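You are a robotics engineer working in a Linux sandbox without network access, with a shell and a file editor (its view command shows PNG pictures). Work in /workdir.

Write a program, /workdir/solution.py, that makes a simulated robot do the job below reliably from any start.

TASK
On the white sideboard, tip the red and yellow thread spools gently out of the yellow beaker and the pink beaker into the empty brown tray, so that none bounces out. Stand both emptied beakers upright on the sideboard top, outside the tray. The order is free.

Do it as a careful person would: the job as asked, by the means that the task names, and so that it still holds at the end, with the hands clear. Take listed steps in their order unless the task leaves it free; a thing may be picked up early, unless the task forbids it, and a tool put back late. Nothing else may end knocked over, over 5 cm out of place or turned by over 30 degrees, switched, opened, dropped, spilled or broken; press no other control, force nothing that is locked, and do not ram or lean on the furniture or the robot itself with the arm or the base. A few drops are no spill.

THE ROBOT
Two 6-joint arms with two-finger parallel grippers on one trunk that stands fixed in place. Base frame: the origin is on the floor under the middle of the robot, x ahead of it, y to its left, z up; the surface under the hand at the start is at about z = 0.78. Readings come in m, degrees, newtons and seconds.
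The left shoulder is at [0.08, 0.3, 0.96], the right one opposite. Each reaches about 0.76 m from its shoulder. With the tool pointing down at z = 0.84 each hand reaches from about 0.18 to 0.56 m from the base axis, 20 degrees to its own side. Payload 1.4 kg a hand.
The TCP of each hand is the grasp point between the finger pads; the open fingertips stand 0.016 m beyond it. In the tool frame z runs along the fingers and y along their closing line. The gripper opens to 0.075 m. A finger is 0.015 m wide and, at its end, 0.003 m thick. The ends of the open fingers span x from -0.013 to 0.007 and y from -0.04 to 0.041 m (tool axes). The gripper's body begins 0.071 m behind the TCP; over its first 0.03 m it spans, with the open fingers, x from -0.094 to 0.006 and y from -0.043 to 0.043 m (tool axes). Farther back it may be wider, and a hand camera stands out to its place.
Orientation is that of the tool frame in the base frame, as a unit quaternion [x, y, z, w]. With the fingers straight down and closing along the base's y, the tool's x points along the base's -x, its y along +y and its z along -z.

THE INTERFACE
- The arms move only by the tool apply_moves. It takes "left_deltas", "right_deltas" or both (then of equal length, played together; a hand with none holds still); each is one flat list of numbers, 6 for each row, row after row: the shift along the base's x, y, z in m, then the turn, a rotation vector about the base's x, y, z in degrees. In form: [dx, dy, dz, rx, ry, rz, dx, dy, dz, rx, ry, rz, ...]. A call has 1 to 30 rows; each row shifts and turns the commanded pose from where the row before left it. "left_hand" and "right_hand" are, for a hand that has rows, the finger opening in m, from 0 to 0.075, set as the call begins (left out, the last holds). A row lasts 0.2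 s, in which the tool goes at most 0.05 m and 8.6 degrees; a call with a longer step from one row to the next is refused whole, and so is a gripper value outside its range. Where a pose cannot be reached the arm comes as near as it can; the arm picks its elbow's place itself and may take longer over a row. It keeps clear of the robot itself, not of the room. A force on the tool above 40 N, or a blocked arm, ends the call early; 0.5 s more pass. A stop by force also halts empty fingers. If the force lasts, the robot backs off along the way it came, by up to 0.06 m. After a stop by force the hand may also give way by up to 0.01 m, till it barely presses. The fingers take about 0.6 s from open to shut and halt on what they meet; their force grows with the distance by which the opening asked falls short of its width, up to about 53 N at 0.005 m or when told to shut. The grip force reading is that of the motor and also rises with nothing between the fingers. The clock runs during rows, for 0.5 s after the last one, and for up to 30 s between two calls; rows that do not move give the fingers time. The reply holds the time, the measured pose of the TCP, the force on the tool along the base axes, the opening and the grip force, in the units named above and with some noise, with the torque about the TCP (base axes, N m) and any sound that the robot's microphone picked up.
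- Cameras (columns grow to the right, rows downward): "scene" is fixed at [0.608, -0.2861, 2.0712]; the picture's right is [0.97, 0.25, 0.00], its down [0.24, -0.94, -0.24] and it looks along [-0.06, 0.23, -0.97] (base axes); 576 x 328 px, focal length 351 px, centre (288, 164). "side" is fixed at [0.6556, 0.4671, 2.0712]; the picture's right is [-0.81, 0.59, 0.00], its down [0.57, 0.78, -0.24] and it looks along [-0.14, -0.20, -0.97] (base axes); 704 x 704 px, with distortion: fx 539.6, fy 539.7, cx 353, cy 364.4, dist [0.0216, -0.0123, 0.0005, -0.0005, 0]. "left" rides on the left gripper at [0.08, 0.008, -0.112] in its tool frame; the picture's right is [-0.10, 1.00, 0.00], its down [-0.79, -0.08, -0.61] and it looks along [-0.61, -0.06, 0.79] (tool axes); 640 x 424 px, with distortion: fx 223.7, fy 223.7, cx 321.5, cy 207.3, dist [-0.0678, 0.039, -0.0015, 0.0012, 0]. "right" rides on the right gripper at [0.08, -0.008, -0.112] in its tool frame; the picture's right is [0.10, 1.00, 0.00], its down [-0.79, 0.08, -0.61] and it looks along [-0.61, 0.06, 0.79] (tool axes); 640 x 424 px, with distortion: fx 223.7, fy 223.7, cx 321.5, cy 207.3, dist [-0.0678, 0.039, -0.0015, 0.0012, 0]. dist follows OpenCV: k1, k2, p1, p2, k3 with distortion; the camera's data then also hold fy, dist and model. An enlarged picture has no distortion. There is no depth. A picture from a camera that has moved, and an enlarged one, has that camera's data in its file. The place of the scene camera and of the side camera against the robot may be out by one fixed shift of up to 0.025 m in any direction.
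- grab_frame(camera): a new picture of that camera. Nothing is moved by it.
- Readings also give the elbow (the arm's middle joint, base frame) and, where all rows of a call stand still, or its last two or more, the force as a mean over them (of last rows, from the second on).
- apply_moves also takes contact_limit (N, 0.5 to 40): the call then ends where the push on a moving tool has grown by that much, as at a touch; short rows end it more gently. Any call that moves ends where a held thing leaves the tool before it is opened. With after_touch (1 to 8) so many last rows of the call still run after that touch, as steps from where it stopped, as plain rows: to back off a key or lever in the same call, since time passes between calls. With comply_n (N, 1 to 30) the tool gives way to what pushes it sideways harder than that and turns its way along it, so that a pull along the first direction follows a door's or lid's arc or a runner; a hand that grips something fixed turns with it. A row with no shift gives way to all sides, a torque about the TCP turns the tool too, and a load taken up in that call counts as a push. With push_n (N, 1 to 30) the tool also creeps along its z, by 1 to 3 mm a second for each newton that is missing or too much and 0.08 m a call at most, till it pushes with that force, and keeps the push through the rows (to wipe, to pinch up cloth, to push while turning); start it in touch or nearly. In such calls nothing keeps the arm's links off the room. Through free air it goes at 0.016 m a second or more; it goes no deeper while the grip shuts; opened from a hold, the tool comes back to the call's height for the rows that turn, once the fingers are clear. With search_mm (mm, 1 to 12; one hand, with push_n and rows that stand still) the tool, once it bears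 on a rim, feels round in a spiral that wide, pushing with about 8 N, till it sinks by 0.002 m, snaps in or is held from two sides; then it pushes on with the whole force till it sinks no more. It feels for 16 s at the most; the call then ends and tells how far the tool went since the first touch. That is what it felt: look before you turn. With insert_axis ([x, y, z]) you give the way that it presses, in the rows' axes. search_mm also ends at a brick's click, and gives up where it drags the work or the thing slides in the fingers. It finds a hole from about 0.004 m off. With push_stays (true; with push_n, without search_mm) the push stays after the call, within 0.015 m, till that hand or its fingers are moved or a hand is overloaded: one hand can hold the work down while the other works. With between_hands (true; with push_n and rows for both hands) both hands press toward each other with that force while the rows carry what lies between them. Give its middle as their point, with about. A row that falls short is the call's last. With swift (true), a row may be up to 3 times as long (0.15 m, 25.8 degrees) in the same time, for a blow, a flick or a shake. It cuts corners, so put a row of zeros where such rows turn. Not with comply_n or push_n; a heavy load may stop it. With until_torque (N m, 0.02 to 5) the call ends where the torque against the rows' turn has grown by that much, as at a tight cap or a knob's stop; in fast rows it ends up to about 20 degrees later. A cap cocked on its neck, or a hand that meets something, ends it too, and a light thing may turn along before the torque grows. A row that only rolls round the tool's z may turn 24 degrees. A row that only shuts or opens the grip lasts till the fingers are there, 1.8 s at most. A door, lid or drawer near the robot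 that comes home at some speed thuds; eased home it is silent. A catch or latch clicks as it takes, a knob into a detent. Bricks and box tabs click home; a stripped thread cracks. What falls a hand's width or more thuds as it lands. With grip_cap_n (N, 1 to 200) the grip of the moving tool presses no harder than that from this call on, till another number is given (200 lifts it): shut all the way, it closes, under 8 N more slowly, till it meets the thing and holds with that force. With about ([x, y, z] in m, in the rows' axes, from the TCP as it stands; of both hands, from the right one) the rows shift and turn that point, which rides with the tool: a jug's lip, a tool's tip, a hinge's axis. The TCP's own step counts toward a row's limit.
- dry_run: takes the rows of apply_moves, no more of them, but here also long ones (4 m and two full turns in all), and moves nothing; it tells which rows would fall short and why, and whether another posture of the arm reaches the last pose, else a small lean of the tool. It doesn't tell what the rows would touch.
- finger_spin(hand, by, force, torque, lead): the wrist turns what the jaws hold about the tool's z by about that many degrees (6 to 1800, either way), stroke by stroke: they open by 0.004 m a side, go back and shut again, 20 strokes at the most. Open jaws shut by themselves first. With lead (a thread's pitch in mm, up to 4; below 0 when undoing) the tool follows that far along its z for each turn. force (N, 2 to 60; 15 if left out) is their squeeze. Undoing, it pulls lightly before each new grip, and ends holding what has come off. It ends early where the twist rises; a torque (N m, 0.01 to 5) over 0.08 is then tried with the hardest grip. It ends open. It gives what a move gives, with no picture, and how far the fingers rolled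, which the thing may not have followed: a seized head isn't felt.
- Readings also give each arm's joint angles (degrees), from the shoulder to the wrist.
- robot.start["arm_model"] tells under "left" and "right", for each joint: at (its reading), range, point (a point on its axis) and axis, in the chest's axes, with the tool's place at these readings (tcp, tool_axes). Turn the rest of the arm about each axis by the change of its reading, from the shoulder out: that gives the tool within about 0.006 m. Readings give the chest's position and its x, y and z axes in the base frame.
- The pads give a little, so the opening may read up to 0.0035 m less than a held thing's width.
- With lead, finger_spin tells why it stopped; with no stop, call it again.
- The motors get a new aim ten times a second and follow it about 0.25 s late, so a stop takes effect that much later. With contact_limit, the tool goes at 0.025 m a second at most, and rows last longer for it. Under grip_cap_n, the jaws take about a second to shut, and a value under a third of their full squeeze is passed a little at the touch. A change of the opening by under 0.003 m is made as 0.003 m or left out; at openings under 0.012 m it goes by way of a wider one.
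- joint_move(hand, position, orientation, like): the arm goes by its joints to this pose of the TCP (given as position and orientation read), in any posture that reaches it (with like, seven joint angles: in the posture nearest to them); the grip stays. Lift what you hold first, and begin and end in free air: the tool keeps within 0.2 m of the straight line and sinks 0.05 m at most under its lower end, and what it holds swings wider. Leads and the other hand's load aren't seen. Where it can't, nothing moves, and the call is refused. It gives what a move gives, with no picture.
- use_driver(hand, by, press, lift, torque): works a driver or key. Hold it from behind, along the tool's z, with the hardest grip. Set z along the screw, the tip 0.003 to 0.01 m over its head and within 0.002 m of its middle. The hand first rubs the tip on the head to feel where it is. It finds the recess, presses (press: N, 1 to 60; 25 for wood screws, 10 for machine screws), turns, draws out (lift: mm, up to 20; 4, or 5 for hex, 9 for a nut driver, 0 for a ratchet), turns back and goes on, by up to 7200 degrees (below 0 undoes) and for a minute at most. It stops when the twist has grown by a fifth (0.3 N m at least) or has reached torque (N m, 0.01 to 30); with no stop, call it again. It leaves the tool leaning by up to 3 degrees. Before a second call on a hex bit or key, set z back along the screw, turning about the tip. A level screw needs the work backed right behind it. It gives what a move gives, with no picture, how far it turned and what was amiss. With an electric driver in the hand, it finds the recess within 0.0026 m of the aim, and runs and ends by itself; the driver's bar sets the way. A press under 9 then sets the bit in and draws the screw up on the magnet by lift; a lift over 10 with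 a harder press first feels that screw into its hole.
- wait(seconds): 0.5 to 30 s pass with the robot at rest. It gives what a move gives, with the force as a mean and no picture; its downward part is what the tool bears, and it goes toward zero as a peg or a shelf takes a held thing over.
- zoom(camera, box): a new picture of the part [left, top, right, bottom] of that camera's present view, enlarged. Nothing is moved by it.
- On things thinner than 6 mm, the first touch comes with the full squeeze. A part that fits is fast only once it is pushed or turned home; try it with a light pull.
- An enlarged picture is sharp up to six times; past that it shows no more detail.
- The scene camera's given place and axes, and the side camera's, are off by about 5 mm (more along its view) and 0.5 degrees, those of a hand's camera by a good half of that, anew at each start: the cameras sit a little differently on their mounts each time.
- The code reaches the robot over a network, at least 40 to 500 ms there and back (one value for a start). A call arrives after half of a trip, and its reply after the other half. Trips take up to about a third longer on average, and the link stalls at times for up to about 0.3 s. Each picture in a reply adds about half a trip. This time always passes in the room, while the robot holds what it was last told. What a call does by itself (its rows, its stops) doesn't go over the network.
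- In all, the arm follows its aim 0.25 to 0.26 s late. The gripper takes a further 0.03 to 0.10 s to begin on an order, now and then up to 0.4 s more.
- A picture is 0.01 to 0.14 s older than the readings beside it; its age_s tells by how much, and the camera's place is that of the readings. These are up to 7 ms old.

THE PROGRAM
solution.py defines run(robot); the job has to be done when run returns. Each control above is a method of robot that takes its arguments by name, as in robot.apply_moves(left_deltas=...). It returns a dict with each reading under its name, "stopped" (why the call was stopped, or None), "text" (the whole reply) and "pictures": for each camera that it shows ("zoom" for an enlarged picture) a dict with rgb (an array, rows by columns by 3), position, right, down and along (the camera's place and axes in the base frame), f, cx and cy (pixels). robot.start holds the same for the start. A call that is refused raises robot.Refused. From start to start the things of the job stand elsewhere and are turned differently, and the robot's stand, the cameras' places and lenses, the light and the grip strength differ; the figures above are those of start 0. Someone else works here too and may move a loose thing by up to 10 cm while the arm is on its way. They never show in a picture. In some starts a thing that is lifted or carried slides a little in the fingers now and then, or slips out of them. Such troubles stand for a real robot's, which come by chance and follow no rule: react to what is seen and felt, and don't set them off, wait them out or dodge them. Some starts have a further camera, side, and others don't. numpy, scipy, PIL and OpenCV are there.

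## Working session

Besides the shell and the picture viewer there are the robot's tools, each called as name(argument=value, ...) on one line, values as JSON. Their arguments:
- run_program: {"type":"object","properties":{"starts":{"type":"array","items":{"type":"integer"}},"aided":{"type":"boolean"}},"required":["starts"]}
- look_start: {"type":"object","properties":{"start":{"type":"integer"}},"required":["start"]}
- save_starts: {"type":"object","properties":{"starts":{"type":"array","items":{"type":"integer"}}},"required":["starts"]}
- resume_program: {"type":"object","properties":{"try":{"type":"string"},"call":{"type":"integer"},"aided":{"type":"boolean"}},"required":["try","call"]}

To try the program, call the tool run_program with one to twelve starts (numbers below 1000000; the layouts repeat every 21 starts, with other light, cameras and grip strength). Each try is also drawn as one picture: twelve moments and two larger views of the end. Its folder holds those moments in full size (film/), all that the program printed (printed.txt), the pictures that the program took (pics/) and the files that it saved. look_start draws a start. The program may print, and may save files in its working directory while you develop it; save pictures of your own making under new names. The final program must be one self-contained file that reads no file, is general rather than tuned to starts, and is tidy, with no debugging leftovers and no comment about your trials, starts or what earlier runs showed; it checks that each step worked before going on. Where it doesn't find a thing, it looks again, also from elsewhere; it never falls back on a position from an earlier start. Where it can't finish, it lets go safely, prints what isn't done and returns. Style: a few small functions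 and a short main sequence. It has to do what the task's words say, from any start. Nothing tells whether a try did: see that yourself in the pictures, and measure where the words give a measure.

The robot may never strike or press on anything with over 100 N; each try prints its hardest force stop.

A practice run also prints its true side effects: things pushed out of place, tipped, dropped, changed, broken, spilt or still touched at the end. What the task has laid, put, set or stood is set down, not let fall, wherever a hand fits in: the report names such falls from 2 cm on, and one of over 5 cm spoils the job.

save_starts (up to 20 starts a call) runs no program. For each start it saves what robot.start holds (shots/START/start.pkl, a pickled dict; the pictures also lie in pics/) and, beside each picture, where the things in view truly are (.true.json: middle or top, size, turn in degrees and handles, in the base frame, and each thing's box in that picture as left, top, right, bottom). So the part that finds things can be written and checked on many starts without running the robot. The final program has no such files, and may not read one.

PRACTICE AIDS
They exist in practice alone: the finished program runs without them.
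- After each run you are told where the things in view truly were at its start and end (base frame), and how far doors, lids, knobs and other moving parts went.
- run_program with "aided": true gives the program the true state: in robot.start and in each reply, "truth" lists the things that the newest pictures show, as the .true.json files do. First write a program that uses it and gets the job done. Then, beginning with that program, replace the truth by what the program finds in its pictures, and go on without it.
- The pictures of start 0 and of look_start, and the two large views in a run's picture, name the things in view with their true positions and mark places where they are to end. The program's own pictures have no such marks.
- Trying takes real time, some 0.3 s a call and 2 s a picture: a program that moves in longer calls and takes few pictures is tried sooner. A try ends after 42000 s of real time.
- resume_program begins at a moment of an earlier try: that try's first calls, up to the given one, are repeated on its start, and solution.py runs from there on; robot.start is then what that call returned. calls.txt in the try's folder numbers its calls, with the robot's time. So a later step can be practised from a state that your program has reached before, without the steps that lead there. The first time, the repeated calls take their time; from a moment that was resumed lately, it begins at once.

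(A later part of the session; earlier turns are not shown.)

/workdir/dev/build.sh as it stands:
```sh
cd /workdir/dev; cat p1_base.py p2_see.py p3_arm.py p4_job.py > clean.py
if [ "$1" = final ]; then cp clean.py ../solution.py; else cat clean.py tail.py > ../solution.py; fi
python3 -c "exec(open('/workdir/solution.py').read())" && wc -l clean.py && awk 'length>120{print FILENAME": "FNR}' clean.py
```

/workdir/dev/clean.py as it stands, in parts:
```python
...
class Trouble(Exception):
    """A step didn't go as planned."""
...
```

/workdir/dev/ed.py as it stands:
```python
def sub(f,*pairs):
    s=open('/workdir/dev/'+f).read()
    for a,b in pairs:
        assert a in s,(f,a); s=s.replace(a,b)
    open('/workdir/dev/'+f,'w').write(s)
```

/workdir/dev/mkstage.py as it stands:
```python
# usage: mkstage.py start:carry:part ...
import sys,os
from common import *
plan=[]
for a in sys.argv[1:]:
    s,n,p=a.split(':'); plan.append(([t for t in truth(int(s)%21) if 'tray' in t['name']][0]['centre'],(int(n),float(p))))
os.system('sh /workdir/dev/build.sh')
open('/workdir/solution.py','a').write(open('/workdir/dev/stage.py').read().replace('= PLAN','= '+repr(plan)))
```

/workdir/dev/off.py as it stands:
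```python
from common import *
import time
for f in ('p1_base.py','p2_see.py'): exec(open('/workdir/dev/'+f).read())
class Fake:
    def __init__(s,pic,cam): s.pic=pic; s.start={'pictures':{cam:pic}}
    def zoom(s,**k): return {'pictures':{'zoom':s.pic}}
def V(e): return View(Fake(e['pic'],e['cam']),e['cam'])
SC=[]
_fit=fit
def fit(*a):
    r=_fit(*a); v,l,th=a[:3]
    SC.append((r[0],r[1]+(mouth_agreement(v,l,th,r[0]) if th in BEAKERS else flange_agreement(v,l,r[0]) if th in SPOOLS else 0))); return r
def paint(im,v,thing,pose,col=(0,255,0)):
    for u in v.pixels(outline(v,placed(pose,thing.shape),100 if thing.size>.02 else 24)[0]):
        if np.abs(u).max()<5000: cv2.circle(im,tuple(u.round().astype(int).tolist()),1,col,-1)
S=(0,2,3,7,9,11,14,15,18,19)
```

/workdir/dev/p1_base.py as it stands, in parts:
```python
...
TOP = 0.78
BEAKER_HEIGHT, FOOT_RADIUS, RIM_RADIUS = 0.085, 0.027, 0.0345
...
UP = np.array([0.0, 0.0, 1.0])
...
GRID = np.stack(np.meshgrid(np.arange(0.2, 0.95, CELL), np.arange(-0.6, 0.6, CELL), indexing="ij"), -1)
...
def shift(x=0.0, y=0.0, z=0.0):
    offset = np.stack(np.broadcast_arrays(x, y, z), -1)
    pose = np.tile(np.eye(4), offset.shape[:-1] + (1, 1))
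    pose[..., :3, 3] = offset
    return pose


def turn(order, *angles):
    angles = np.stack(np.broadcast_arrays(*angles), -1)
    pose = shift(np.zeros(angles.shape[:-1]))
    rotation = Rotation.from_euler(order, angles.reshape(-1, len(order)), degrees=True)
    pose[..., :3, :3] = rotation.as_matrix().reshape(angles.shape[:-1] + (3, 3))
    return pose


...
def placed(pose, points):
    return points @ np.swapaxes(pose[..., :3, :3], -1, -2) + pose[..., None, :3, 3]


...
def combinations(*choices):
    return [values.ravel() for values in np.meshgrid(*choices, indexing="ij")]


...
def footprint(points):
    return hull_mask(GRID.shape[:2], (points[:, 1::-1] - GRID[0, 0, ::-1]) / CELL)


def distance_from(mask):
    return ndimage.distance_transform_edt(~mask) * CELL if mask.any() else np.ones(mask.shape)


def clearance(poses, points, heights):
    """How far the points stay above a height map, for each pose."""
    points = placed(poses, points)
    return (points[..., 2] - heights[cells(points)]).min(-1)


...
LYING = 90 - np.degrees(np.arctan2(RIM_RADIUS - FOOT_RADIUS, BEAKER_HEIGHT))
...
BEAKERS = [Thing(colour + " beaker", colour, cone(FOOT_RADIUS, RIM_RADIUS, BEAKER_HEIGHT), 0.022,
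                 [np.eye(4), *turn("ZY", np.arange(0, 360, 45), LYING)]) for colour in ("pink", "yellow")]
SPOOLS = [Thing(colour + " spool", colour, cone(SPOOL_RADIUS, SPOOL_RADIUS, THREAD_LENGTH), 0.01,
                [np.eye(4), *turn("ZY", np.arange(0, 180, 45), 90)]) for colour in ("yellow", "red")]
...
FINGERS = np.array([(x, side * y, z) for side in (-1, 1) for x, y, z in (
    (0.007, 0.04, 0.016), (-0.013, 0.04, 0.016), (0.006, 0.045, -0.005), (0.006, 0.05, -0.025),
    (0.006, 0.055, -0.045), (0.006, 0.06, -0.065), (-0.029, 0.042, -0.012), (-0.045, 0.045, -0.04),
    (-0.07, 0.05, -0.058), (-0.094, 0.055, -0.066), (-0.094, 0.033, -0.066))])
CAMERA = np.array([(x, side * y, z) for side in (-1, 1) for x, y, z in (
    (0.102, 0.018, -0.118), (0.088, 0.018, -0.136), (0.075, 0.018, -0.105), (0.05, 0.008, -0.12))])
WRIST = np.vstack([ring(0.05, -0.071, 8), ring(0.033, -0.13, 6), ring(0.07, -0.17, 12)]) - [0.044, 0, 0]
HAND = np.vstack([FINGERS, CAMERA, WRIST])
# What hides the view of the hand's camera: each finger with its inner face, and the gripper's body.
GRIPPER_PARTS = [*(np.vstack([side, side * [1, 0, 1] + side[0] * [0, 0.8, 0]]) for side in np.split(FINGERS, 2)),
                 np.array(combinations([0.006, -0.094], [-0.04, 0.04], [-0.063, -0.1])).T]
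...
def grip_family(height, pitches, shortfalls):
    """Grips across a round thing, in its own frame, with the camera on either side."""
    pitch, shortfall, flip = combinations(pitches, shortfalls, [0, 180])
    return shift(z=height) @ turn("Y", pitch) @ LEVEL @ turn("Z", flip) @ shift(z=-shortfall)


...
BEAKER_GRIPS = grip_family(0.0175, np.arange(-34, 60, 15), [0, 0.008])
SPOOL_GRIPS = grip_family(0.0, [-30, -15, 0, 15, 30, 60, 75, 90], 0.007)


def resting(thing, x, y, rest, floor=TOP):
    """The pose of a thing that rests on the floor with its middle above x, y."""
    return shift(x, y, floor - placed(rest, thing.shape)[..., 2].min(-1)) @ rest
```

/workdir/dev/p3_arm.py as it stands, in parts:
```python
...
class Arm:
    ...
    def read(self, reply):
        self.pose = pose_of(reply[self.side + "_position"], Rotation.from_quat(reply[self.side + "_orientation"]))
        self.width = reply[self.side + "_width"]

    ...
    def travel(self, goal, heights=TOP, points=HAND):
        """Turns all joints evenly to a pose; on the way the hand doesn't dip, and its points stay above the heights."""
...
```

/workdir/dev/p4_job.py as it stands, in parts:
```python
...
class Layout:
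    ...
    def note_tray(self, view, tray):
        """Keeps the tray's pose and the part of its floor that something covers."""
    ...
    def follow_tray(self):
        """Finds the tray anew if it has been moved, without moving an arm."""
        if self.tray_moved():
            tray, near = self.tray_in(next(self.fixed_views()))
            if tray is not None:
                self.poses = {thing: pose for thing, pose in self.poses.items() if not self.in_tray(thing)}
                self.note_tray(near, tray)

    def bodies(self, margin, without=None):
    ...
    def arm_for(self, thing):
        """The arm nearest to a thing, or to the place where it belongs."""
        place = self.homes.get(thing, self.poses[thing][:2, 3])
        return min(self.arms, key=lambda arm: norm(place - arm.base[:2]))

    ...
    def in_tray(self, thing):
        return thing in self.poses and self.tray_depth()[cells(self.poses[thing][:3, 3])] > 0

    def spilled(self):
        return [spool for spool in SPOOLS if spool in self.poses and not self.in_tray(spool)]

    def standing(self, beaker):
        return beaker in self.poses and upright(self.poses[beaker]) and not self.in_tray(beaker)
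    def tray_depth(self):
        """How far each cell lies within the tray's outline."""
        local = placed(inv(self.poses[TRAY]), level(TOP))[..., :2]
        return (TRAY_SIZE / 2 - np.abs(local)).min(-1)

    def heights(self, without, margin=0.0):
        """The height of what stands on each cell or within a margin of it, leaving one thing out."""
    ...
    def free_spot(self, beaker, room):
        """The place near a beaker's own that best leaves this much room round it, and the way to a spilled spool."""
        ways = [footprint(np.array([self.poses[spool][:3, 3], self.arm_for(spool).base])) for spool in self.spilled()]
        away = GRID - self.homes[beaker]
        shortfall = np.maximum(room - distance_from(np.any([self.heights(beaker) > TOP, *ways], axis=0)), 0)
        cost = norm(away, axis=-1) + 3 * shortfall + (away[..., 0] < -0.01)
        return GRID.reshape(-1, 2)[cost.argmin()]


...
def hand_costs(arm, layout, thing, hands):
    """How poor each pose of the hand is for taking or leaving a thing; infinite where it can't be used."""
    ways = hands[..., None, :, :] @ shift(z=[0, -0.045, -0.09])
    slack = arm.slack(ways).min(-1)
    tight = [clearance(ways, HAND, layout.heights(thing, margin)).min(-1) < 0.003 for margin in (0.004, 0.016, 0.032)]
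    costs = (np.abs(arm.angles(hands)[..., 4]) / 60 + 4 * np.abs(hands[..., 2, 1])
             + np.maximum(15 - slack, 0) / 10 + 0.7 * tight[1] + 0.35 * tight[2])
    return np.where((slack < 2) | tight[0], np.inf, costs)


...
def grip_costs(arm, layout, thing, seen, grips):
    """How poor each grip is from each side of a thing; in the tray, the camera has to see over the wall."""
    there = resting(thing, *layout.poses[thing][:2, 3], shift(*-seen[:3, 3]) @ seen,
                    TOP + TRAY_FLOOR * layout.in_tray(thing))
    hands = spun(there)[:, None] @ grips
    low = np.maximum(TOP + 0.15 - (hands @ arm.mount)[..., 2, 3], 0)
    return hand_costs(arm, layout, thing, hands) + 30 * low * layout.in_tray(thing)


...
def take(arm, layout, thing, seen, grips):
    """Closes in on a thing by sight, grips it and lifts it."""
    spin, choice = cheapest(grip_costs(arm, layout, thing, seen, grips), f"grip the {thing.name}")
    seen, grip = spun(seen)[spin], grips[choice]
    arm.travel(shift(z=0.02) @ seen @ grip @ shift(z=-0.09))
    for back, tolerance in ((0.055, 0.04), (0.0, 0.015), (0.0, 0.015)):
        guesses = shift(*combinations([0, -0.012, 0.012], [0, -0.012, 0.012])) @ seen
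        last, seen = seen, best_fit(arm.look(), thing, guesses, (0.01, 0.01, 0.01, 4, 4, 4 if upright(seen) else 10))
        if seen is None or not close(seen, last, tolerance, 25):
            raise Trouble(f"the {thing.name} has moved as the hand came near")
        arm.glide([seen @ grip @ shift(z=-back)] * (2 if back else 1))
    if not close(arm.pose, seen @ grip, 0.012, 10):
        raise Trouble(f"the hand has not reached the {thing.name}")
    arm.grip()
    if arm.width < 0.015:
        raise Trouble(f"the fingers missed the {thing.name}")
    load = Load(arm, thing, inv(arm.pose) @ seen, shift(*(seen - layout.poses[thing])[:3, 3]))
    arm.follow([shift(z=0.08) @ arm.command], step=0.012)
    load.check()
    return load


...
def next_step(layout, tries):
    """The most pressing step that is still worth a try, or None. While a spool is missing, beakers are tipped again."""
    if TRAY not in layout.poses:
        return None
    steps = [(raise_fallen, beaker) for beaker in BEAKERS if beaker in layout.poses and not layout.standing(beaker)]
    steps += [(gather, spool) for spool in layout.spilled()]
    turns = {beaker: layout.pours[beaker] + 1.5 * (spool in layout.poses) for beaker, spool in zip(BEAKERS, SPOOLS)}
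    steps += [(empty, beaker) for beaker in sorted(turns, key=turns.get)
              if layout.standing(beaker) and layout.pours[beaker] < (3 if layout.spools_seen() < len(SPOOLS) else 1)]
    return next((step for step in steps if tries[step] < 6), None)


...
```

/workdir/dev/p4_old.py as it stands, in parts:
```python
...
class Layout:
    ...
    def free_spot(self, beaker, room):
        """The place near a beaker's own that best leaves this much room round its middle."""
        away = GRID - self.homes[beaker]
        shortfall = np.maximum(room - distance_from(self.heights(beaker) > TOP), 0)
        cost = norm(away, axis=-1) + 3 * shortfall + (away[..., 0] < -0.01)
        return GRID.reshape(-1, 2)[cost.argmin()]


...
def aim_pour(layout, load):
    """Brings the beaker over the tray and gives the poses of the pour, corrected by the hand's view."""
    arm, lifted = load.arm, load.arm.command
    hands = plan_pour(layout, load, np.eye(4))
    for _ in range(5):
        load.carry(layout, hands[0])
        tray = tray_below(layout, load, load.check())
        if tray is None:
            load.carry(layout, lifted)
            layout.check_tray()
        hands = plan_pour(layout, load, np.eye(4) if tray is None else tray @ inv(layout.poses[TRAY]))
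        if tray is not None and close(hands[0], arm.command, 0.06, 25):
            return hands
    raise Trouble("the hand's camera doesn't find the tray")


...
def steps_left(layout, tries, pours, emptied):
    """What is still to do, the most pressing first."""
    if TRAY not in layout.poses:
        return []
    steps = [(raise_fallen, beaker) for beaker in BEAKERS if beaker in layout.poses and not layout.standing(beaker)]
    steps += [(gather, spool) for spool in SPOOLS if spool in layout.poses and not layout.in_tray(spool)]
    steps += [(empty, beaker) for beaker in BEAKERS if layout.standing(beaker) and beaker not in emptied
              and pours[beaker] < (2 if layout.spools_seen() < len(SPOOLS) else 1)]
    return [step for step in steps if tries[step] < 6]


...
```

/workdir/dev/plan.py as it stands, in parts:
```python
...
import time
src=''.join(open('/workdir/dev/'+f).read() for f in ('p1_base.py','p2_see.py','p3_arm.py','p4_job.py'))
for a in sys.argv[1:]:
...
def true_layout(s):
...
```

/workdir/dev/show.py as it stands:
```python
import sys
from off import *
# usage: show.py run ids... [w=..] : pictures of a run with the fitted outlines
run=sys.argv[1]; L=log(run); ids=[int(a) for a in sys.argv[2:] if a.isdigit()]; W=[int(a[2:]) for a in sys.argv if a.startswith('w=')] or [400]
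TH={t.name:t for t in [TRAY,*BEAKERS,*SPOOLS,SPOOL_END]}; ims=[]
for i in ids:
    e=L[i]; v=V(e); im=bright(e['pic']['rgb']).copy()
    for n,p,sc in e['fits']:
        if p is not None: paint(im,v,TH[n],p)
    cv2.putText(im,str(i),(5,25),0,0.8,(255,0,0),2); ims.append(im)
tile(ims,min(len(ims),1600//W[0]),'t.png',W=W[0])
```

run_program(starts=[32,28,25,30,31], aided=true)

```text
start 32: the program ran to its end; ended at 411 s after 184 calls; force stops 0; side effects: none; picture: runs/018_start32/film.png
truly, at the start (base frame, m): plastic beaker middle [0.52, -0.2, 0.823], turned 0.0 degrees; catch-all tray middle [0.545, -0.047, 0.8], turned 3.0 degrees; thread spool middle [0.52, -0.2, 0.809], turned 0.0 degrees; sideboard top top [0.652, 0.095, 0.78], turned -90.0 degrees; plastic beaker middle [0.52, 0.3, 0.823], turned 0.0 degrees; thread spool middle [0.52, 0.3, 0.809], turned 0.0 degrees; hand sanitiser bottle middle [0.41, -0.445, 0.83], turned -60.0 degrees; toothbrush middle [0.451, 0.46, 0.787], turned -30.0 degrees; baby oil bottle middle [0.6, -0.42, 0.868], turned 0.0 degrees; hand wipes pack middle [0.505, 0.57, 0.85], turned -15.0 degrees; baby wipes pack middle [0.505, 0.57, 0.807], turned 160.0 degrees; tape roll middle [0.71, 0.2, 0.792], turned 0.0 degrees; carved money toad middle [0.735, 0.4, 0.845], turned 0.0 degrees; sticky notes pack middle [0.583, -0.003, 0.795], turned 93.0 degrees; card wallet case middle [0.73, -0.42, 0.791], turned 0.0 degrees; cotton pads pack middle [0.695, 0.512, 0.825], turned -5.0 degrees
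truly, at the end (base frame, m): plastic beaker middle [0.526, -0.227, 0.823], turned 0.0 degrees; catch-all tray middle [0.545, -0.047, 0.8], turned 3.0 degrees; thread spool middle [0.466, -0.053, 0.809], turned 160.0 degrees; sideboard top top [0.652, 0.095, 0.78], turned -90.0 degrees; plastic beaker middle [0.582, 0.248, 0.823], turned -162.0 degrees; thread spool middle [0.453, 0.368, 0.794], turned -38.0 degrees; hand sanitiser bottle middle [0.41, -0.445, 0.83], turned -60.0 degrees; toothbrush middle [0.451, 0.46, 0.787], turned -30.0 degrees; hand wipes pack middle [0.505, 0.57, 0.85], turned -15.0 degrees; ballpoint pen middle [0.45, 0.687, 0.784], turned 5.0 degrees; baby wipes pack middle [0.505, 0.57, 0.807], turned 160.0 degrees
truly, parts that move: sideboard near door turns from 0 (shut) to 100 (open) degrees: 0 at the start, 0 to 0 on the way, 0 at the end; sideboard top drawer slides from 0 (shut) to 363 (open) mm: 0 at the start, 0 to 0 on the way, 0 at the end; sideboard far door turns from 0 (shut) to 100 (open) degrees: 0 at the start, 0 to 0 on the way, 0 at the end
the yellow spool has moved as the hand came near
the pink beaker has moved as the hand came near
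the yellow spool has moved as the hand came near
the yellow spool has moved as the hand came near
the yellow spool has moved as the hand came near
the yellow spool has moved as the hand came near
the yellow spool has moved as the hand came near
Not done: the yellow spool was not seen in the tray

start 28: the program ran to its end; ended at 309 s after 138 calls; force stops 0; side effects: none; picture: runs/018_start28/film.png
truly, at the start (base frame, m): plastic beaker middle [0.52, -0.3, 0.823], turned 0.0 degrees; catch-all tray middle [0.511, -0.037, 0.8], turned 88.0 degrees; thread spool middle [0.52, -0.3, 0.809], turned 0.0 degrees; sideboard top top [0.652, -0.005, 0.78], turned -90.0 degrees; plastic beaker middle [0.52, 0.2, 0.823], turned 0.0 degrees; thread spool middle [0.52, 0.2, 0.809], turned 0.0 degrees; hand sanitiser bottle middle [0.41, -0.545, 0.83], turned -60.0 degrees; toothbrush middle [0.451, 0.36, 0.787], turned -30.0 degrees; hand wipes pack middle [0.505, 0.47, 0.85], turned -15.0 degrees; baby wipes pack middle [0.505, 0.47, 0.807], turned 160.0 degrees; baby oil bottle middle [0.6, -0.52, 0.868], turned 0.0 degrees; ballpoint pen middle [0.45, 0.587, 0.784], turned 5.0 degrees; sticky notes pack middle [0.47, 0.004, 0.795], turned 178.0 degrees; cotton pads pack middle [0.695, 0.412, 0.825], turned -5.0 degrees; carved money toad middle [0.735, 0.3, 0.845], turned 0.0 degrees; tape roll middle [0.71, 0.1, 0.792], turned 0.0 degrees
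truly, at the end (base frame, m): plastic beaker middle [0.533, -0.3, 0.823], turned 0.0 degrees; catch-all tray middle [0.511, -0.037, 0.8], turned 88.0 degrees; thread spool middle [0.437, -0.128, 0.798], turned -145.0 degrees; sideboard top top [0.652, -0.005, 0.78], turned -90.0 degrees; plastic beaker middle [0.51, 0.292, 0.829], turned 21.0 degrees; thread spool middle [0.557, 0.237, 0.794], turned -60.0 degrees; hand sanitiser bottle middle [0.41, -0.545, 0.83], turned -60.0 degrees; ballpoint pen middle [0.45, 0.587, 0.784], turned 5.0 degrees
truly, parts that move: sideboard near door turns from 0 (shut) to 100 (open) degrees: 0 at the start, 0 to 0 on the way, 0 at the end; sideboard top drawer slides from 0 (shut) to 363 (open) mm: 0 at the start, 0 to 0 on the way, 0 at the end; sideboard second drawer slides from 0 (shut) to 363 (open) mm: 0 at the start, 0 to 0 on the way, 0 at the end
there is no way to grip the yellow spool
there is no way to grip the yellow spool
there is no way to grip the yellow spool
there is no way to grip the yellow spool
there is no way to grip the yellow spool
there is no way to grip the yellow spool
Not done: the yellow spool was not seen in the tray

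start 25: the program ran to its end; ended at 329 s after 125 calls; force stops 0; side effects: none; picture: runs/018_start25/film.png
truly, at the start (base frame, m): plastic beaker middle [0.47, -0.25, 0.823], turned 0.0 degrees; catch-all tray middle [0.468, -0.038, 0.8], turned -97.0 degrees; thread spool middle [0.47, -0.25, 0.809], turned 0.0 degrees; sideboard top top [0.602, 0.045, 0.78], turned -90.0 degrees; plastic beaker middle [0.47, 0.25, 0.823], turned 0.0 degrees; thread spool middle [0.47, 0.25, 0.809], turned 0.0 degrees; toothbrush middle [0.401, 0.41, 0.787], turned -30.0 degrees; hand sanitiser bottle middle [0.36, -0.495, 0.83], turned -60.0 degrees; baby oil bottle middle [0.55, -0.47, 0.868], turned 0.0 degrees; hand wipes pack middle [0.455, 0.52, 0.85], turned -15.0 degrees; baby wipes pack middle [0.455, 0.52, 0.807], turned 160.0 degrees; sticky notes pack middle [0.505, -0.083, 0.795], turned -7.0 degrees; carved money toad middle [0.685, 0.35, 0.845], turned 0.0 degrees; cotton pads pack middle [0.645, 0.462, 0.825], turned -5.0 degrees; tape roll middle [0.66, 0.15, 0.792], turned 0.0 degrees; card wallet case middle [0.68, -0.47, 0.791], turned 0.0 degrees
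truly, at the end (base frame, m): plastic beaker middle [0.484, -0.255, 0.823], turned -34.0 degrees; catch-all tray middle [0.468, -0.038, 0.8], turned -97.0 degrees; thread spool middle [0.501, -0.013, 0.798], turned -144.0 degrees; sideboard top top [0.602, 0.045, 0.78], turned -90.0 degrees; plastic beaker middle [0.485, 0.25, 0.823], turned 5.0 degrees; thread spool middle [0.446, 0.13, 0.794], turned 83.0 degrees; hand sanitiser bottle middle [0.36, -0.495, 0.83], turned -60.0 degrees; ballpoint pen middle [0.4, 0.637, 0.784], turned 5.0 degrees; hand wipes pack middle [0.455, 0.52, 0.85], turned -15.0 degrees; toothbrush middle [0.401, 0.41, 0.787], turned -30.0 degrees; baby wipes pack middle [0.455, 0.52, 0.807], turned 160.0 degrees
truly, parts that move: sideboard near door turns from 0 (shut) to 100 (open) degrees: 0 at the start, 0 to 0 on the way, 0 at the end; sideboard top drawer slides from 0 (shut) to 363 (open) mm: 0 at the start, 0 to 0 on the way, 0 at the end
there is no way to grip the yellow spool
there is no way to grip the yellow spool
there is no way to grip the yellow spool
there is no way to grip the yellow spool
there is no way to grip the yellow spool
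there is no way to grip the yellow spool
Done: both spools are in the tray, both beakers stand.

start 30: the program ran to its end; ended at 321 s after 133 calls; force stops 0; side effects: none; picture: runs/018_start30/film.png
truly, at the start (base frame, m): plastic beaker middle [0.52, -0.25, 0.823], turned 0.0 degrees; catch-all tray middle [0.508, -0.029, 0.8], turned 109.0 degrees; thread spool middle [0.52, -0.25, 0.809], turned 0.0 degrees; sideboard top top [0.652, 0.045, 0.78], turned -90.0 degrees; plastic beaker middle [0.52, 0.25, 0.823], turned 0.0 degrees; thread spool middle [0.52, 0.25, 0.809], turned 0.0 degrees; toothbrush middle [0.451, 0.41, 0.787], turned -30.0 degrees; hand sanitiser bottle middle [0.41, -0.495, 0.83], turned -60.0 degrees; hand wipes pack middle [0.505, 0.52, 0.85], turned -15.0 degrees; baby wipes pack middle [0.505, 0.52, 0.807], turned 160.0 degrees; baby oil bottle middle [0.6, -0.47, 0.868], turned 0.0 degrees; sticky notes pack middle [0.455, -0.004, 0.795], turned -161.0 degrees; cotton pads pack middle [0.695, 0.462, 0.825], turned -5.0 degrees; carved money toad middle [0.735, 0.35, 0.845], turned 0.0 degrees; ballpoint pen middle [0.45, 0.637, 0.784], turned 5.0 degrees; tape roll middle [0.71, 0.15, 0.792], turned 0.0 degrees
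truly, at the end (base frame, m): plastic beaker middle [0.533, -0.259, 0.823], turned 3.0 degrees; catch-all tray middle [0.508, -0.029, 0.8], turned 109.0 degrees; thread spool middle [0.492, -0.052, 0.808], turned -120.0 degrees; sideboard top top [0.652, 0.045, 0.78], turned -90.0 degrees; plastic beaker middle [0.524, 0.2, 0.823], turned 0.0 degrees; thread spool middle [0.574, 0.263, 0.794], turned -40.0 degrees; hand sanitiser bottle middle [0.41, -0.495, 0.83], turned -60.0 degrees; ballpoint pen middle [0.45, 0.637, 0.784], turned 5.0 degrees; hand wipes pack middle [0.505, 0.52, 0.85], turned -15.0 degrees; toothbrush middle [0.451, 0.41, 0.787], turned -30.0 degrees; baby wipes pack middle [0.505, 0.52, 0.807], turned 160.0 degrees
truly, parts that move: sideboard near door turns from 0 (shut) to 100 (open) degrees: 0 at the start, 0 to 0 on the way, 0 at the end; sideboard top drawer slides from 0 (shut) to 363 (open) mm: 0 at the start, 0 to 0 on the way, 0 at the end
there is no way to grip the yellow spool
there is no way to grip the yellow spool
the yellow spool has moved as the hand came near
there is no way to grip the yellow spool
there is no way to grip the yellow spool
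there is no way to grip the yellow spool
Not done: the yellow spool was not seen in the tray

start 31: the program ran to its end; ended at 238 s after 109 calls; force stops 0; side effects: sticky notes tipped; catchall tipped; catchall was pushed out of place; picture: runs/018_start31/film.png
truly, at the start (base frame, m): plastic beaker middle [0.52, -0.2, 0.823], turned 0.0 degrees; catch-all tray middle [0.511, 0.023, 0.8], turned -95.0 degrees; thread spool middle [0.52, -0.2, 0.809], turned 0.0 degrees; sideboard top top [0.652, 0.095, 0.78], turned -90.0 degrees; plastic beaker middle [0.52, 0.3, 0.823], turned 0.0 degrees; thread spool middle [0.52, 0.3, 0.809], turned 0.0 degrees; hand sanitiser bottle middle [0.41, -0.445, 0.83], turned -60.0 degrees; toothbrush middle [0.451, 0.46, 0.787], turned -30.0 degrees; baby oil bottle middle [0.6, -0.42, 0.868], turned 0.0 degrees; hand wipes pack middle [0.505, 0.57, 0.85], turned -15.0 degrees; baby wipes pack middle [0.505, 0.57, 0.807], turned 160.0 degrees; sticky notes pack middle [0.549, -0.021, 0.795], turned -5.0 degrees; tape roll middle [0.71, 0.2, 0.792], turned 0.0 degrees; carved money toad middle [0.735, 0.4, 0.845], turned 0.0 degrees; card wallet case middle [0.73, -0.42, 0.791], turned 0.0 degrees; cotton pads pack middle [0.695, 0.512, 0.825], turned -5.0 degrees
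truly, at the end (base frame, m): plastic beaker middle [0.533, -0.192, 0.823], turned -75.0 degrees; catch-all tray middle [0.71, -0.243, 0.88], turned 163.0 degrees; thread spool middle [0.531, -0.185, 0.809], turned 160.0 degrees; sideboard top top [0.652, 0.095, 0.78], turned -90.0 degrees; plastic beaker middle [0.528, 0.303, 0.823], turned 1.0 degrees; thread spool middle [0.698, -0.364, 0.794], turned -100.0 degrees; hand sanitiser bottle middle [0.41, -0.445, 0.83], turned -60.0 degrees; toothbrush middle [0.451, 0.46, 0.787], turned -30.0 degrees; ballpoint pen middle [0.45, 0.687, 0.784], turned 5.0 degrees; hand wipes pack middle [0.505, 0.57, 0.85], turned -15.0 degrees
truly, parts that move: sideboard near door turns from 0 (shut) to 100 (open) degrees: 0 at the start, 0 to 0 on the way, 0 at the end; sideboard top drawer slides from 0 (shut) to 363 (open) mm: 0 at the start, 0 to 0 on the way, 0 at the end; sideboard second drawer slides from 0 (shut) to 363 (open) mm: 0 at the start, 0 to 0 on the way, 0 at the end
staged drop
Not done: the brown tray was not found
```

```bash
cd /workdir/dev && python3 brief.py 018 | grep -v "no way to grip"; grep -v "^ *tip\|fixed_views\|spool end" ../runs/018_start31/log.txt | cut -c1-200 | grep -A45 STAGED
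```

```text
25 eP gY gY gY gY gY gY eY | out115@39 off[-25,229,-3] lag3 ; out117@55 off[-1,-3,0] lag0 | low 26,23 tray 0.94,0.96 ck  
28 eP gY gY gY gY gY gY eY | out107@50 off[-60,107,-42] lag-23 ; out113@32 off[14,0,21] lag12 | low 10,24 tray 0.98,0.96 ck  
30 eP gY gY gY gY gY gY eY | out103@55 off[-17,143,-23] lag-1 ; out113@33 off[12,6,5] lag3 | low 24,22 tray 0.98,0.88 ck  hand1
     TROUBLE in gather the yellow spool has moved as the hand came near
31 eP eY rY | out116@39 off[-16,-9,-9] lag1 ; lip45 | low 27,0 tray 1.00,0.98 ck  hand4
     TROUBLE in empty staged drop
     MOVED call 83 catch-all tray [-20, -6, 34]
     MOVED call 88 catch-all tray [199, -164, 80]
     MOVED call 89 catch-all tray [23, -87, -34]
     MOVED call 89 eye drops bottle [8, -7, 0]
     MOVED call 92 catch-all tray [0, -7, 0]
     MOVED call 92 eye drops bottle [2, -2, 0]
     MOVED call 96 catch-all tray [-3, -4, 0]
32 eP gY rP rP gY gY gY gY gY eY | out105@56 off[-121,249,-45] lag-16 ; out115@34 off[-3,9,-1] lag1 | low 25,26,24 tray 0.98,0.98 ck  
     MOVED call 49 plastic beaker [61, 75, -13]
     TROUBLE in gather the yellow spool has moved as the hand came near
     MOVED call 64 plastic beaker [4, 8, 0]
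     MOVED call 67 plastic beaker [-1, 23, 0]
     MOVED call 67 carved money toad [4, 2, 0]
     TROUBLE in raise_fallen the pink beaker has moved as the hand came near
     MOVED call 69 plastic beaker [-47, 0, 1]
     MOVED call 70 plastic beaker [-27, 3, -1]
     TROUBLE in gather the yellow spool has moved as the hand came near
     TROUBLE in gather the yellow spool has moved as the hand came near
     TROUBLE in gather the yellow spool has moved as the hand came near
     TROUBLE in gather the yellow spool has moved as the hand came near
     TROUBLE in gather the yellow spool has moved as the hand came near
  STAGED drop [('plastic beaker', [452, -153, 810], 86), ('thread spool', [419, -158, 796], 94), ('plastic beaker', [528, 303, 823], 0), ('thread spool', [462, 51, 798], 90)]
  TROUBLE in pour staged drop
  TROUBLE in empty staged drop
let_go c 65
let_go c 65
  #21 c71 scene tray_in/note_things brown tray 0.79 [522, 3, 810] tilt 1 err [15, -22, 10] true tilt 0
  #21 c71 scene tray_in/note_things yellow spool 0.80 [475, 16, 794] tilt 90 err [13, -35, -4] true tilt 90
raise_fallen yellow beaker c 71
  #22 c73 right look/examine yellow beaker 0.89 [456, -152, 815] tilt 85 err [4, 1, 5] true tilt 86
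take yellow beaker c 73
  #23 c75 right look/take yellow beaker 0.94 [458, -149, 814] tilt 84 err [6, 4, 4] true tilt 86
  glide 1,3,5 -2,1,0
  #24 c78 right look/take yellow beaker 0.90 [458, -151, 813] tilt 85 err [6, 2, 3] true tilt 86
  glide -2,-1,0
  #25 c80 right look/take yellow beaker 0.80 [458, -151, 811] tilt 85 err [6, 2, 1] true tilt 86
  glide 0,-1,1
  MOVED call 83 catch-all tray [-20, -6, 34]
  MOVED call 83 sticky notes pack [-21, -6, 29]
  #26 c84 right look/check yellow beaker 0.83 [448, -156, 867] tilt 72 err [7, 4, -1] true tilt 74
  held [15, 0, 23] [-63, -1] w 0.067
  #29 c87 scene tray_in/follow_tray brown tray 0.15 
put c 87
  MOVED call 88 catch-all tray [199, -164, 80]
  MOVED call 88 sticky notes pack [133, -134, 41]
  MOVED call 89 catch-all tray [23, -87, -34]
  MOVED call 89 sticky notes pack [15, -59, -27]
  MOVED call 89 eye drops bottle [8, -7, 0]
  #30 c90 right look/check yellow beaker 1.09 [535, -189, 918] tilt 8 err [2, 2, -5] true tilt 7
  held [12, 1, 23] [-63, -3] w 0.0669
  MOVED call 92 catch-all tray [0, -7, 0]
  MOVED call 92 sticky notes pack [-1, -6, 0]
  MOVED call 92 eye drops bottle [2, -2, 0]
  glide 5,7,46 5,0,16
  STOP call 94 stopped in row 5 (right hand): the force on the tool changed by as much as was asked; the commanded pose now lies on the row's line, as far along as the tool got
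  lowered 0 force [-0.2, -0.6, 0.5] w 0.0643
  MOVED call 96 catch-all tray [-3, -4, 0]
  MOVED call 96 sticky notes pack [-3, -5, 0]
  #33 c101 left look/all_views brown tray 0.25 
  #34 c103 left look/all_views brown tray 0.27 
  #35 c106 right look/all_views brown tray 0.12 
  #36 c108 right look/all_views brown tray 0.31 
```

View /workdir/runs/018_start31/film.png

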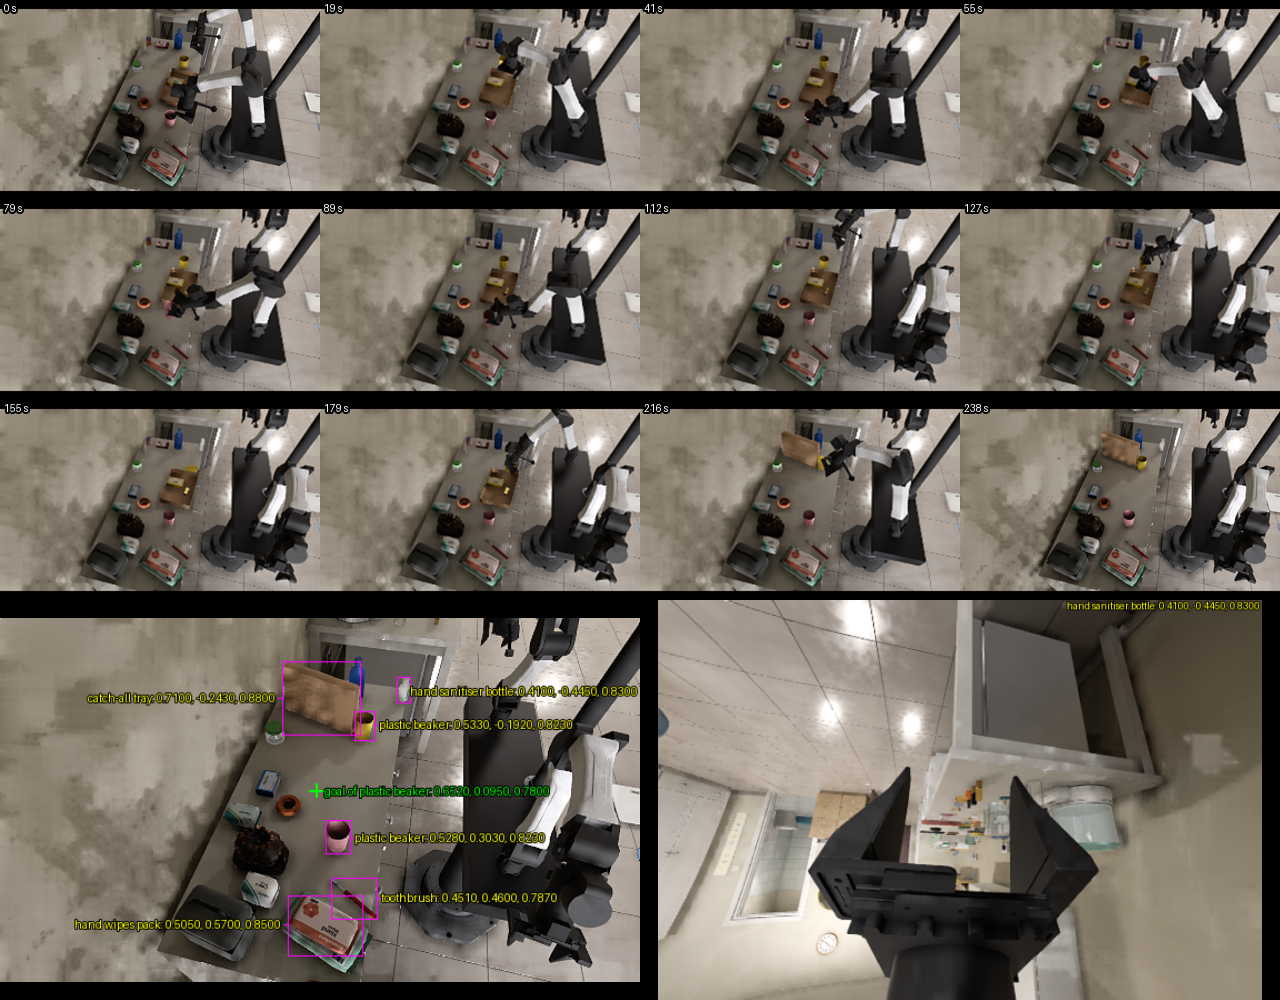

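```bash
cd /workdir/dev && grep -v "^ *tip\|fixed_views\|spool end\|tray_in" ../runs/018_start32/log.txt | cut -c1-150 | grep -A7 "^gather" | head -42;  grep -v "^ *tip\|fixed_views\|spool end\|tray_in" ../runs/018_start30/log.txt | cut -c1-150 | grep -B6 "TROUBLE in take the yellow"
```

```text
gather yellow spool c 46
  #14 c48 left look/examine yellow spool 0.87 [546, 336, 787] tilt 89 err [44, 3, -7] true tilt 90
take yellow spool c 48
  MOVED call 49 plastic beaker [61, 75, -13]
  #15 c50 left look/take yellow spool 1.00 [527, 350, 787] tilt 88 err [25, 17, -7] true tilt 90
  glide -2,-2,-7 -2,-1,-2
  #16 c53 left look/take yellow spool 1.02 [522, 350, 782] tilt 87 err [20, 17, -12] true tilt 90
  glide 1,0,10
--
gather yellow spool c 98
  #35 c100 left look/examine yellow spool 0.76 [505, 379, 781] tilt 89 err [52, 11, -13] true tilt 90
take yellow spool c 100
  TROUBLE in take the yellow spool has moved as the hand came near
  TROUBLE in gather the yellow spool has moved as the hand came near
let_go c 102
let_go c 104
gather yellow spool c 106
  #39 c108 left look/examine yellow spool 0.74 [505, 379, 781] tilt 89 err [52, 11, -13] true tilt 90
take yellow spool c 108
  TROUBLE in take the yellow spool has moved as the hand came near
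  TROUBLE in gather the yellow spool has moved as the hand came near
let_go c 110
let_go c 112
gather yellow spool c 114
  #43 c116 left look/examine yellow spool 0.79 [507, 380, 779] tilt 88 err [54, 12, -15] true tilt 90
take yellow spool c 116
  TROUBLE in take the yellow spool has moved as the hand came near
  TROUBLE in gather the yellow spool has moved as the hand came near
let_go c 118
let_go c 120
gather yellow spool c 122
  #47 c124 left look/examine yellow spool 0.73 [505, 379, 781] tilt 89 err [52, 11, -13] true tilt 90
take yellow spool c 124
  TROUBLE in take the yellow spool has moved as the hand came near
  TROUBLE in gather the yellow spool has moved as the hand came near
let_go c 126
let_go c 128
gather yellow spool c 130
  #51 c132 left look/examine yellow spool 0.86 [496, 378, 788] tilt 89 err [43, 10, -6] true tilt 90
take yellow spool c 132
  #52 c134 left look/take yellow spool 1.09 [469, 382, 785] tilt 87 err [16, 14, -9] true tilt 90
  glide 0,0,-4 0,0,-2
  TROUBLE in gather there is no way to grip the yellow spool
let_go c 54
let_go c 56
gather yellow spool c 58
  #20 c60 left look/examine yellow spool 0.98 [594, 267, 784] tilt 87 err [20, 4, -10] true tilt 90
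take yellow spool c 60
  TROUBLE in take the yellow spool has moved as the hand came near
```

```bash
cd /workdir/dev && python3 show.py 018_start32 14 15 16 17 35 36 52 53 && cp t.png t1.png && python3 show.py 018_start30 20 21 && python3 -c "
from common import *
a,b=[cv2.imread(f) for f in ('t1.png','t.png')]
cv2.imwrite('t.png',np.vstack([a,cv2.copyMakeBorder(b,0,0,0,a.shape[1]-b.shape[1],0)]))"
```

```text
(no output)
```

View /workdir/dev/t.png

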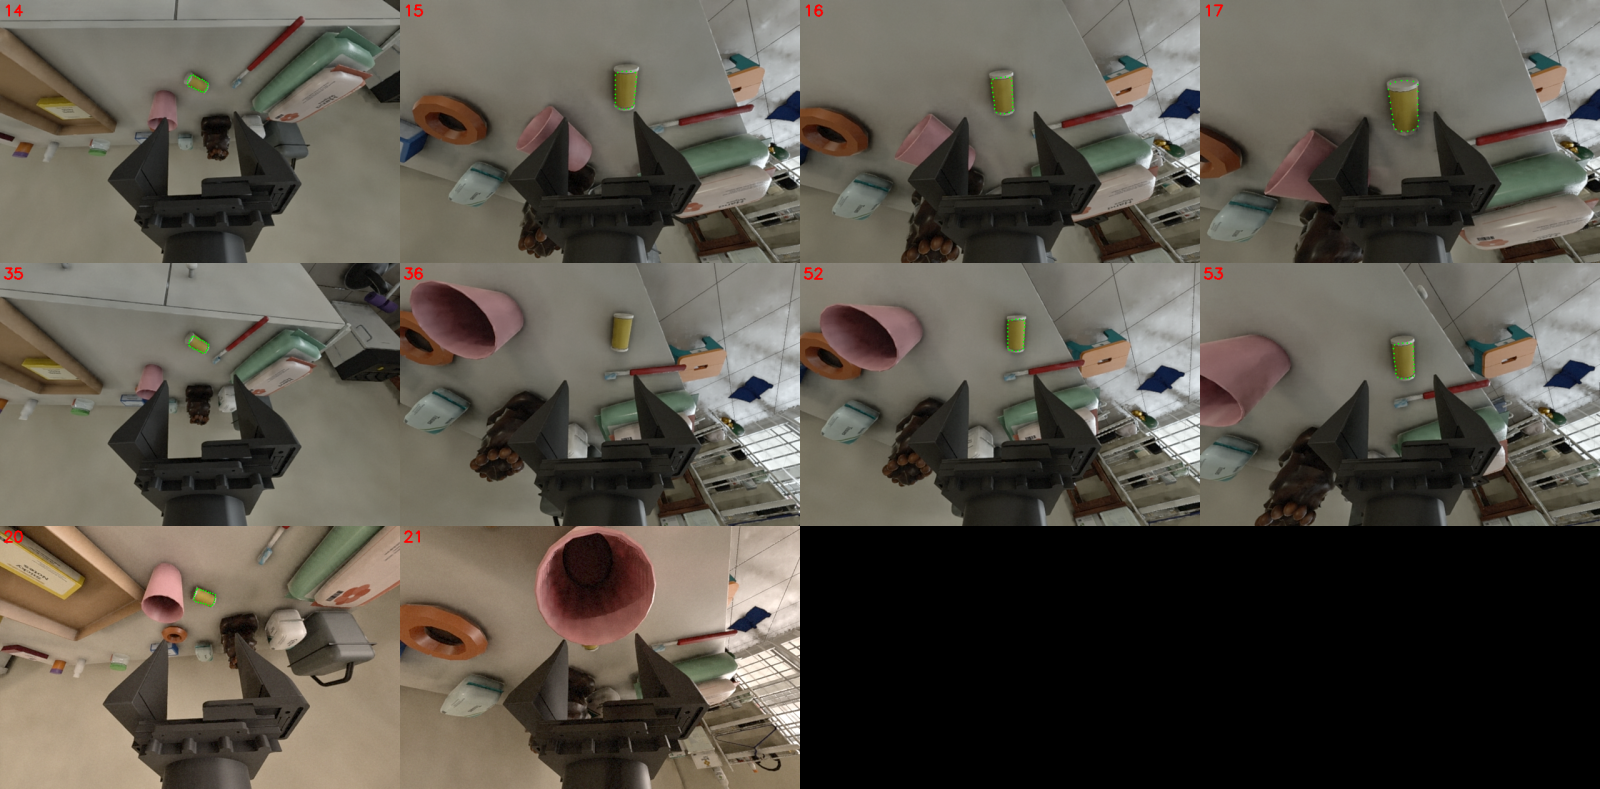

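```bash
cd /workdir/dev && python3 - <<'EOF'
from ed import sub
sub('p4_job.py',('''        """The place near a beaker's own that best leaves this much room round it, and the way to a spilled spool."""
        ways = [footprint(np.array([self.poses[spool][:3, 3], self.arm_for(spool).base])) for spool in self.spilled()]
        away = GRID - self.homes[beaker]
        shortfall = np.maximum(room - distance_from(np.any([self.heights(beaker) > TOP, *ways], axis=0)), 0)
''','''        """The place near a beaker's own that best leaves this much room round its middle."""
        away = GRID - self.homes[beaker]
        shortfall = np.maximum(room - distance_from(self.heights(beaker) > TOP), 0)
'''),
('''    def spilled(self):
        return [spool for spool in SPOOLS if spool in self.poses and not self.in_tray(spool)]

''',''),
('''for spool in layout.spilled()]''','''for spool in SPOOLS if spool in layout.poses and not layout.in_tray(spool)]'''),
('''    tight = [clearance(ways, HAND, layout.heights(thing, margin)).min(-1) < 0.003 for margin in (0.004, 0.016, 0.032)]
''','''    tight = [clearance(ways, np.vstack([HAND, BETWEEN_FINGERS]), layout.heights(thing, margin)).min(-1) < 0.003
             for margin in (0.004, 0.016, 0.032)]
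'''),
('''    """How poor each grip is from each side of a thing; in the tray, the camera has to see over the wall."""
''','''    """How poor each grip is from each side of a thing, and how much is in the camera's way there."""
'''),
('''    low = np.maximum(TOP + 0.15 - (hands @ arm.mount)[..., 2, 3], 0)
    return hand_costs(arm, layout, thing, hands) + 30 * low * layout.in_tray(thing)
''','''    low = np.maximum(TOP + 0.15 - (hands @ arm.mount)[..., 2, 3], 0) * layout.in_tray(thing)
    sight = np.linspace(0, arm.mount[:3, 3] - 0.09 * UP, 10)[1:]
    blind = clearance(hands, sight, layout.heights(thing, 0.012)) < 0
    return hand_costs(arm, layout, thing, hands) + 30 * low + 2 * blind
'''),
('''    arm.travel(shift(z=0.02) @ seen @ grip @ shift(z=-0.09))
    for back, tolerance in ((0.055, 0.04), (0.0, 0.015), (0.0, 0.015)):
        guesses = shift(*combinations([0, -0.012, 0.012], [0, -0.012, 0.012])) @ seen
''','''    arm.travel(shift(z=0.02 if thing in BEAKERS else 0.05) @ seen @ grip @ shift(z=-0.09))
    for back, tolerance in ((0.055, 0.045), (0.0, 0.018), (0.0, 0.018)):
        spread = tolerance * np.linspace(-0.6, 0.6, 5)
        guesses = shift(*combinations(spread, spread)) @ seen
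'''))
sub('p1_base.py',('''HAND = np.vstack([FINGERS, CAMERA, WRIST])
''','''HAND = np.vstack([FINGERS, CAMERA, WRIST])
BETWEEN_FINGERS = np.linspace([0, -0.03, 0.016], [0, 0.03, 0.016], 7)
'''),
('''SPOOL_GRIPS = grip_family(0.0, [-30, -15, 0, 15, 30, 60, 75, 90], 0.007)
''','''SPOOL_GRIPS = np.vstack([grip_family(0.0, np.arange(-45, 91, 15), 0.01),
                         grip_family(0.0, 0, 0.01) @ turn("Z", 90)])  # these two go from end to end
'''))
EOF
cat > res2.py <<'EOF'
# offline: which spilled spools can be taken; fallen beakers against the tray wall
import sys; args=sys.argv[1:]; sys.argv=['x']+[a for a in args if '=>' in a]
exec(open('plan.py').read().split("if __name__")[0])
rng=np.random.default_rng(1); out=Counter(); ex=[]
for s in range(21):
    for k in range(6):
        arms,lay=true_layout(s); b=BEAKERS[k%2]; sp=SPOOLS[k%2]; arm=lay.arm_for(b); home=lay.homes[b]
        for _ in range(100):
            xy=home+rng.normal(0,0.07,2); P=resting(sp,*xy,turn('ZY',rng.uniform(0,360),90)); fp=footprint(placed(P,sp.shape))
            if (lay.heights(b)[fp]<TOP+0.001).all() and xy[0]>home[0]-0.1: break
        lay.poses[sp]=P; lay.poses[b]=resting(b,*lay.free_spot(b,RIM_RADIUS+.04),np.eye(4)); arm=lay.arm_for(sp)
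        c=grip_costs(arm,lay,sp,P,SPOOL_GRIPS); r='none' if c.min()>99 else 'poor' if c.min()>2.5 else 'good'; out['spool',r]+=1
        arms,lay=true_layout(s)
        for _ in range(3000):
            xy=home+rng.normal(0,0.07,2); P=resting(b,*xy,turn('ZY',rng.uniform(0,360),LYING)); d=lay.tray_depth()[footprint(placed(P,b.shape))].max()
            if -0.004<d<0.001 and xy[0]>home[0]-0.1: break
        lay.poses[b]=P; c=grip_costs(lay.arm_for(b),lay,b,P,BEAKER_GRIPS); r='none' if c.min()>99 else 'poor' if c.min()>3.5 else 'good'; out['wall',r]+=1
print(sorted(out.items()))
EOF
python3 res2.py; python3 res2.py "[0, 0.008])=>[0, 0.008, 0.014])"; python3 res.py -v; python3 plan.py -q
```

```text
[(('spool', 'good'), 108), (('spool', 'none'), 16), (('spool', 'poor'), 2), (('wall', 'good'), 114), (('wall', 'none'), 4), (('wall', 'poor'), 8)]
[(('spool', 'good'), 108), (('spool', 'none'), 16), (('spool', 'poor'), 2), (('wall', 'good'), 124), (('wall', 'none'), 2)]
[(('top', '1'), 89), (('top', '2'), 56), (('tray', '1'), 16), (('tray', '2'), 7)] 67.68451404571533

mean lip 0.0436 max 0.0594
```

```bash
cd /workdir/dev && python3 - <<'EOF'
from ed import sub
sub('p4_job.py',('''            if tray is not None:
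                self.poses = {thing: pose for thing, pose in self.poses.items() if not self.in_tray(thing)}
                self.note_tray(near, tray)
''','''            if tray is None:
                raise Trouble("the tray is no longer where it was")
            self.poses = {thing: pose for thing, pose in self.poses.items() if not self.in_tray(thing)}
            self.note_tray(near, tray)
'''))
EOF
python3 mkstage.py 32:0:0 28:0:0 31:4:0.2 30:0:0 34:0:0
```

```text
1001 clean.py
```

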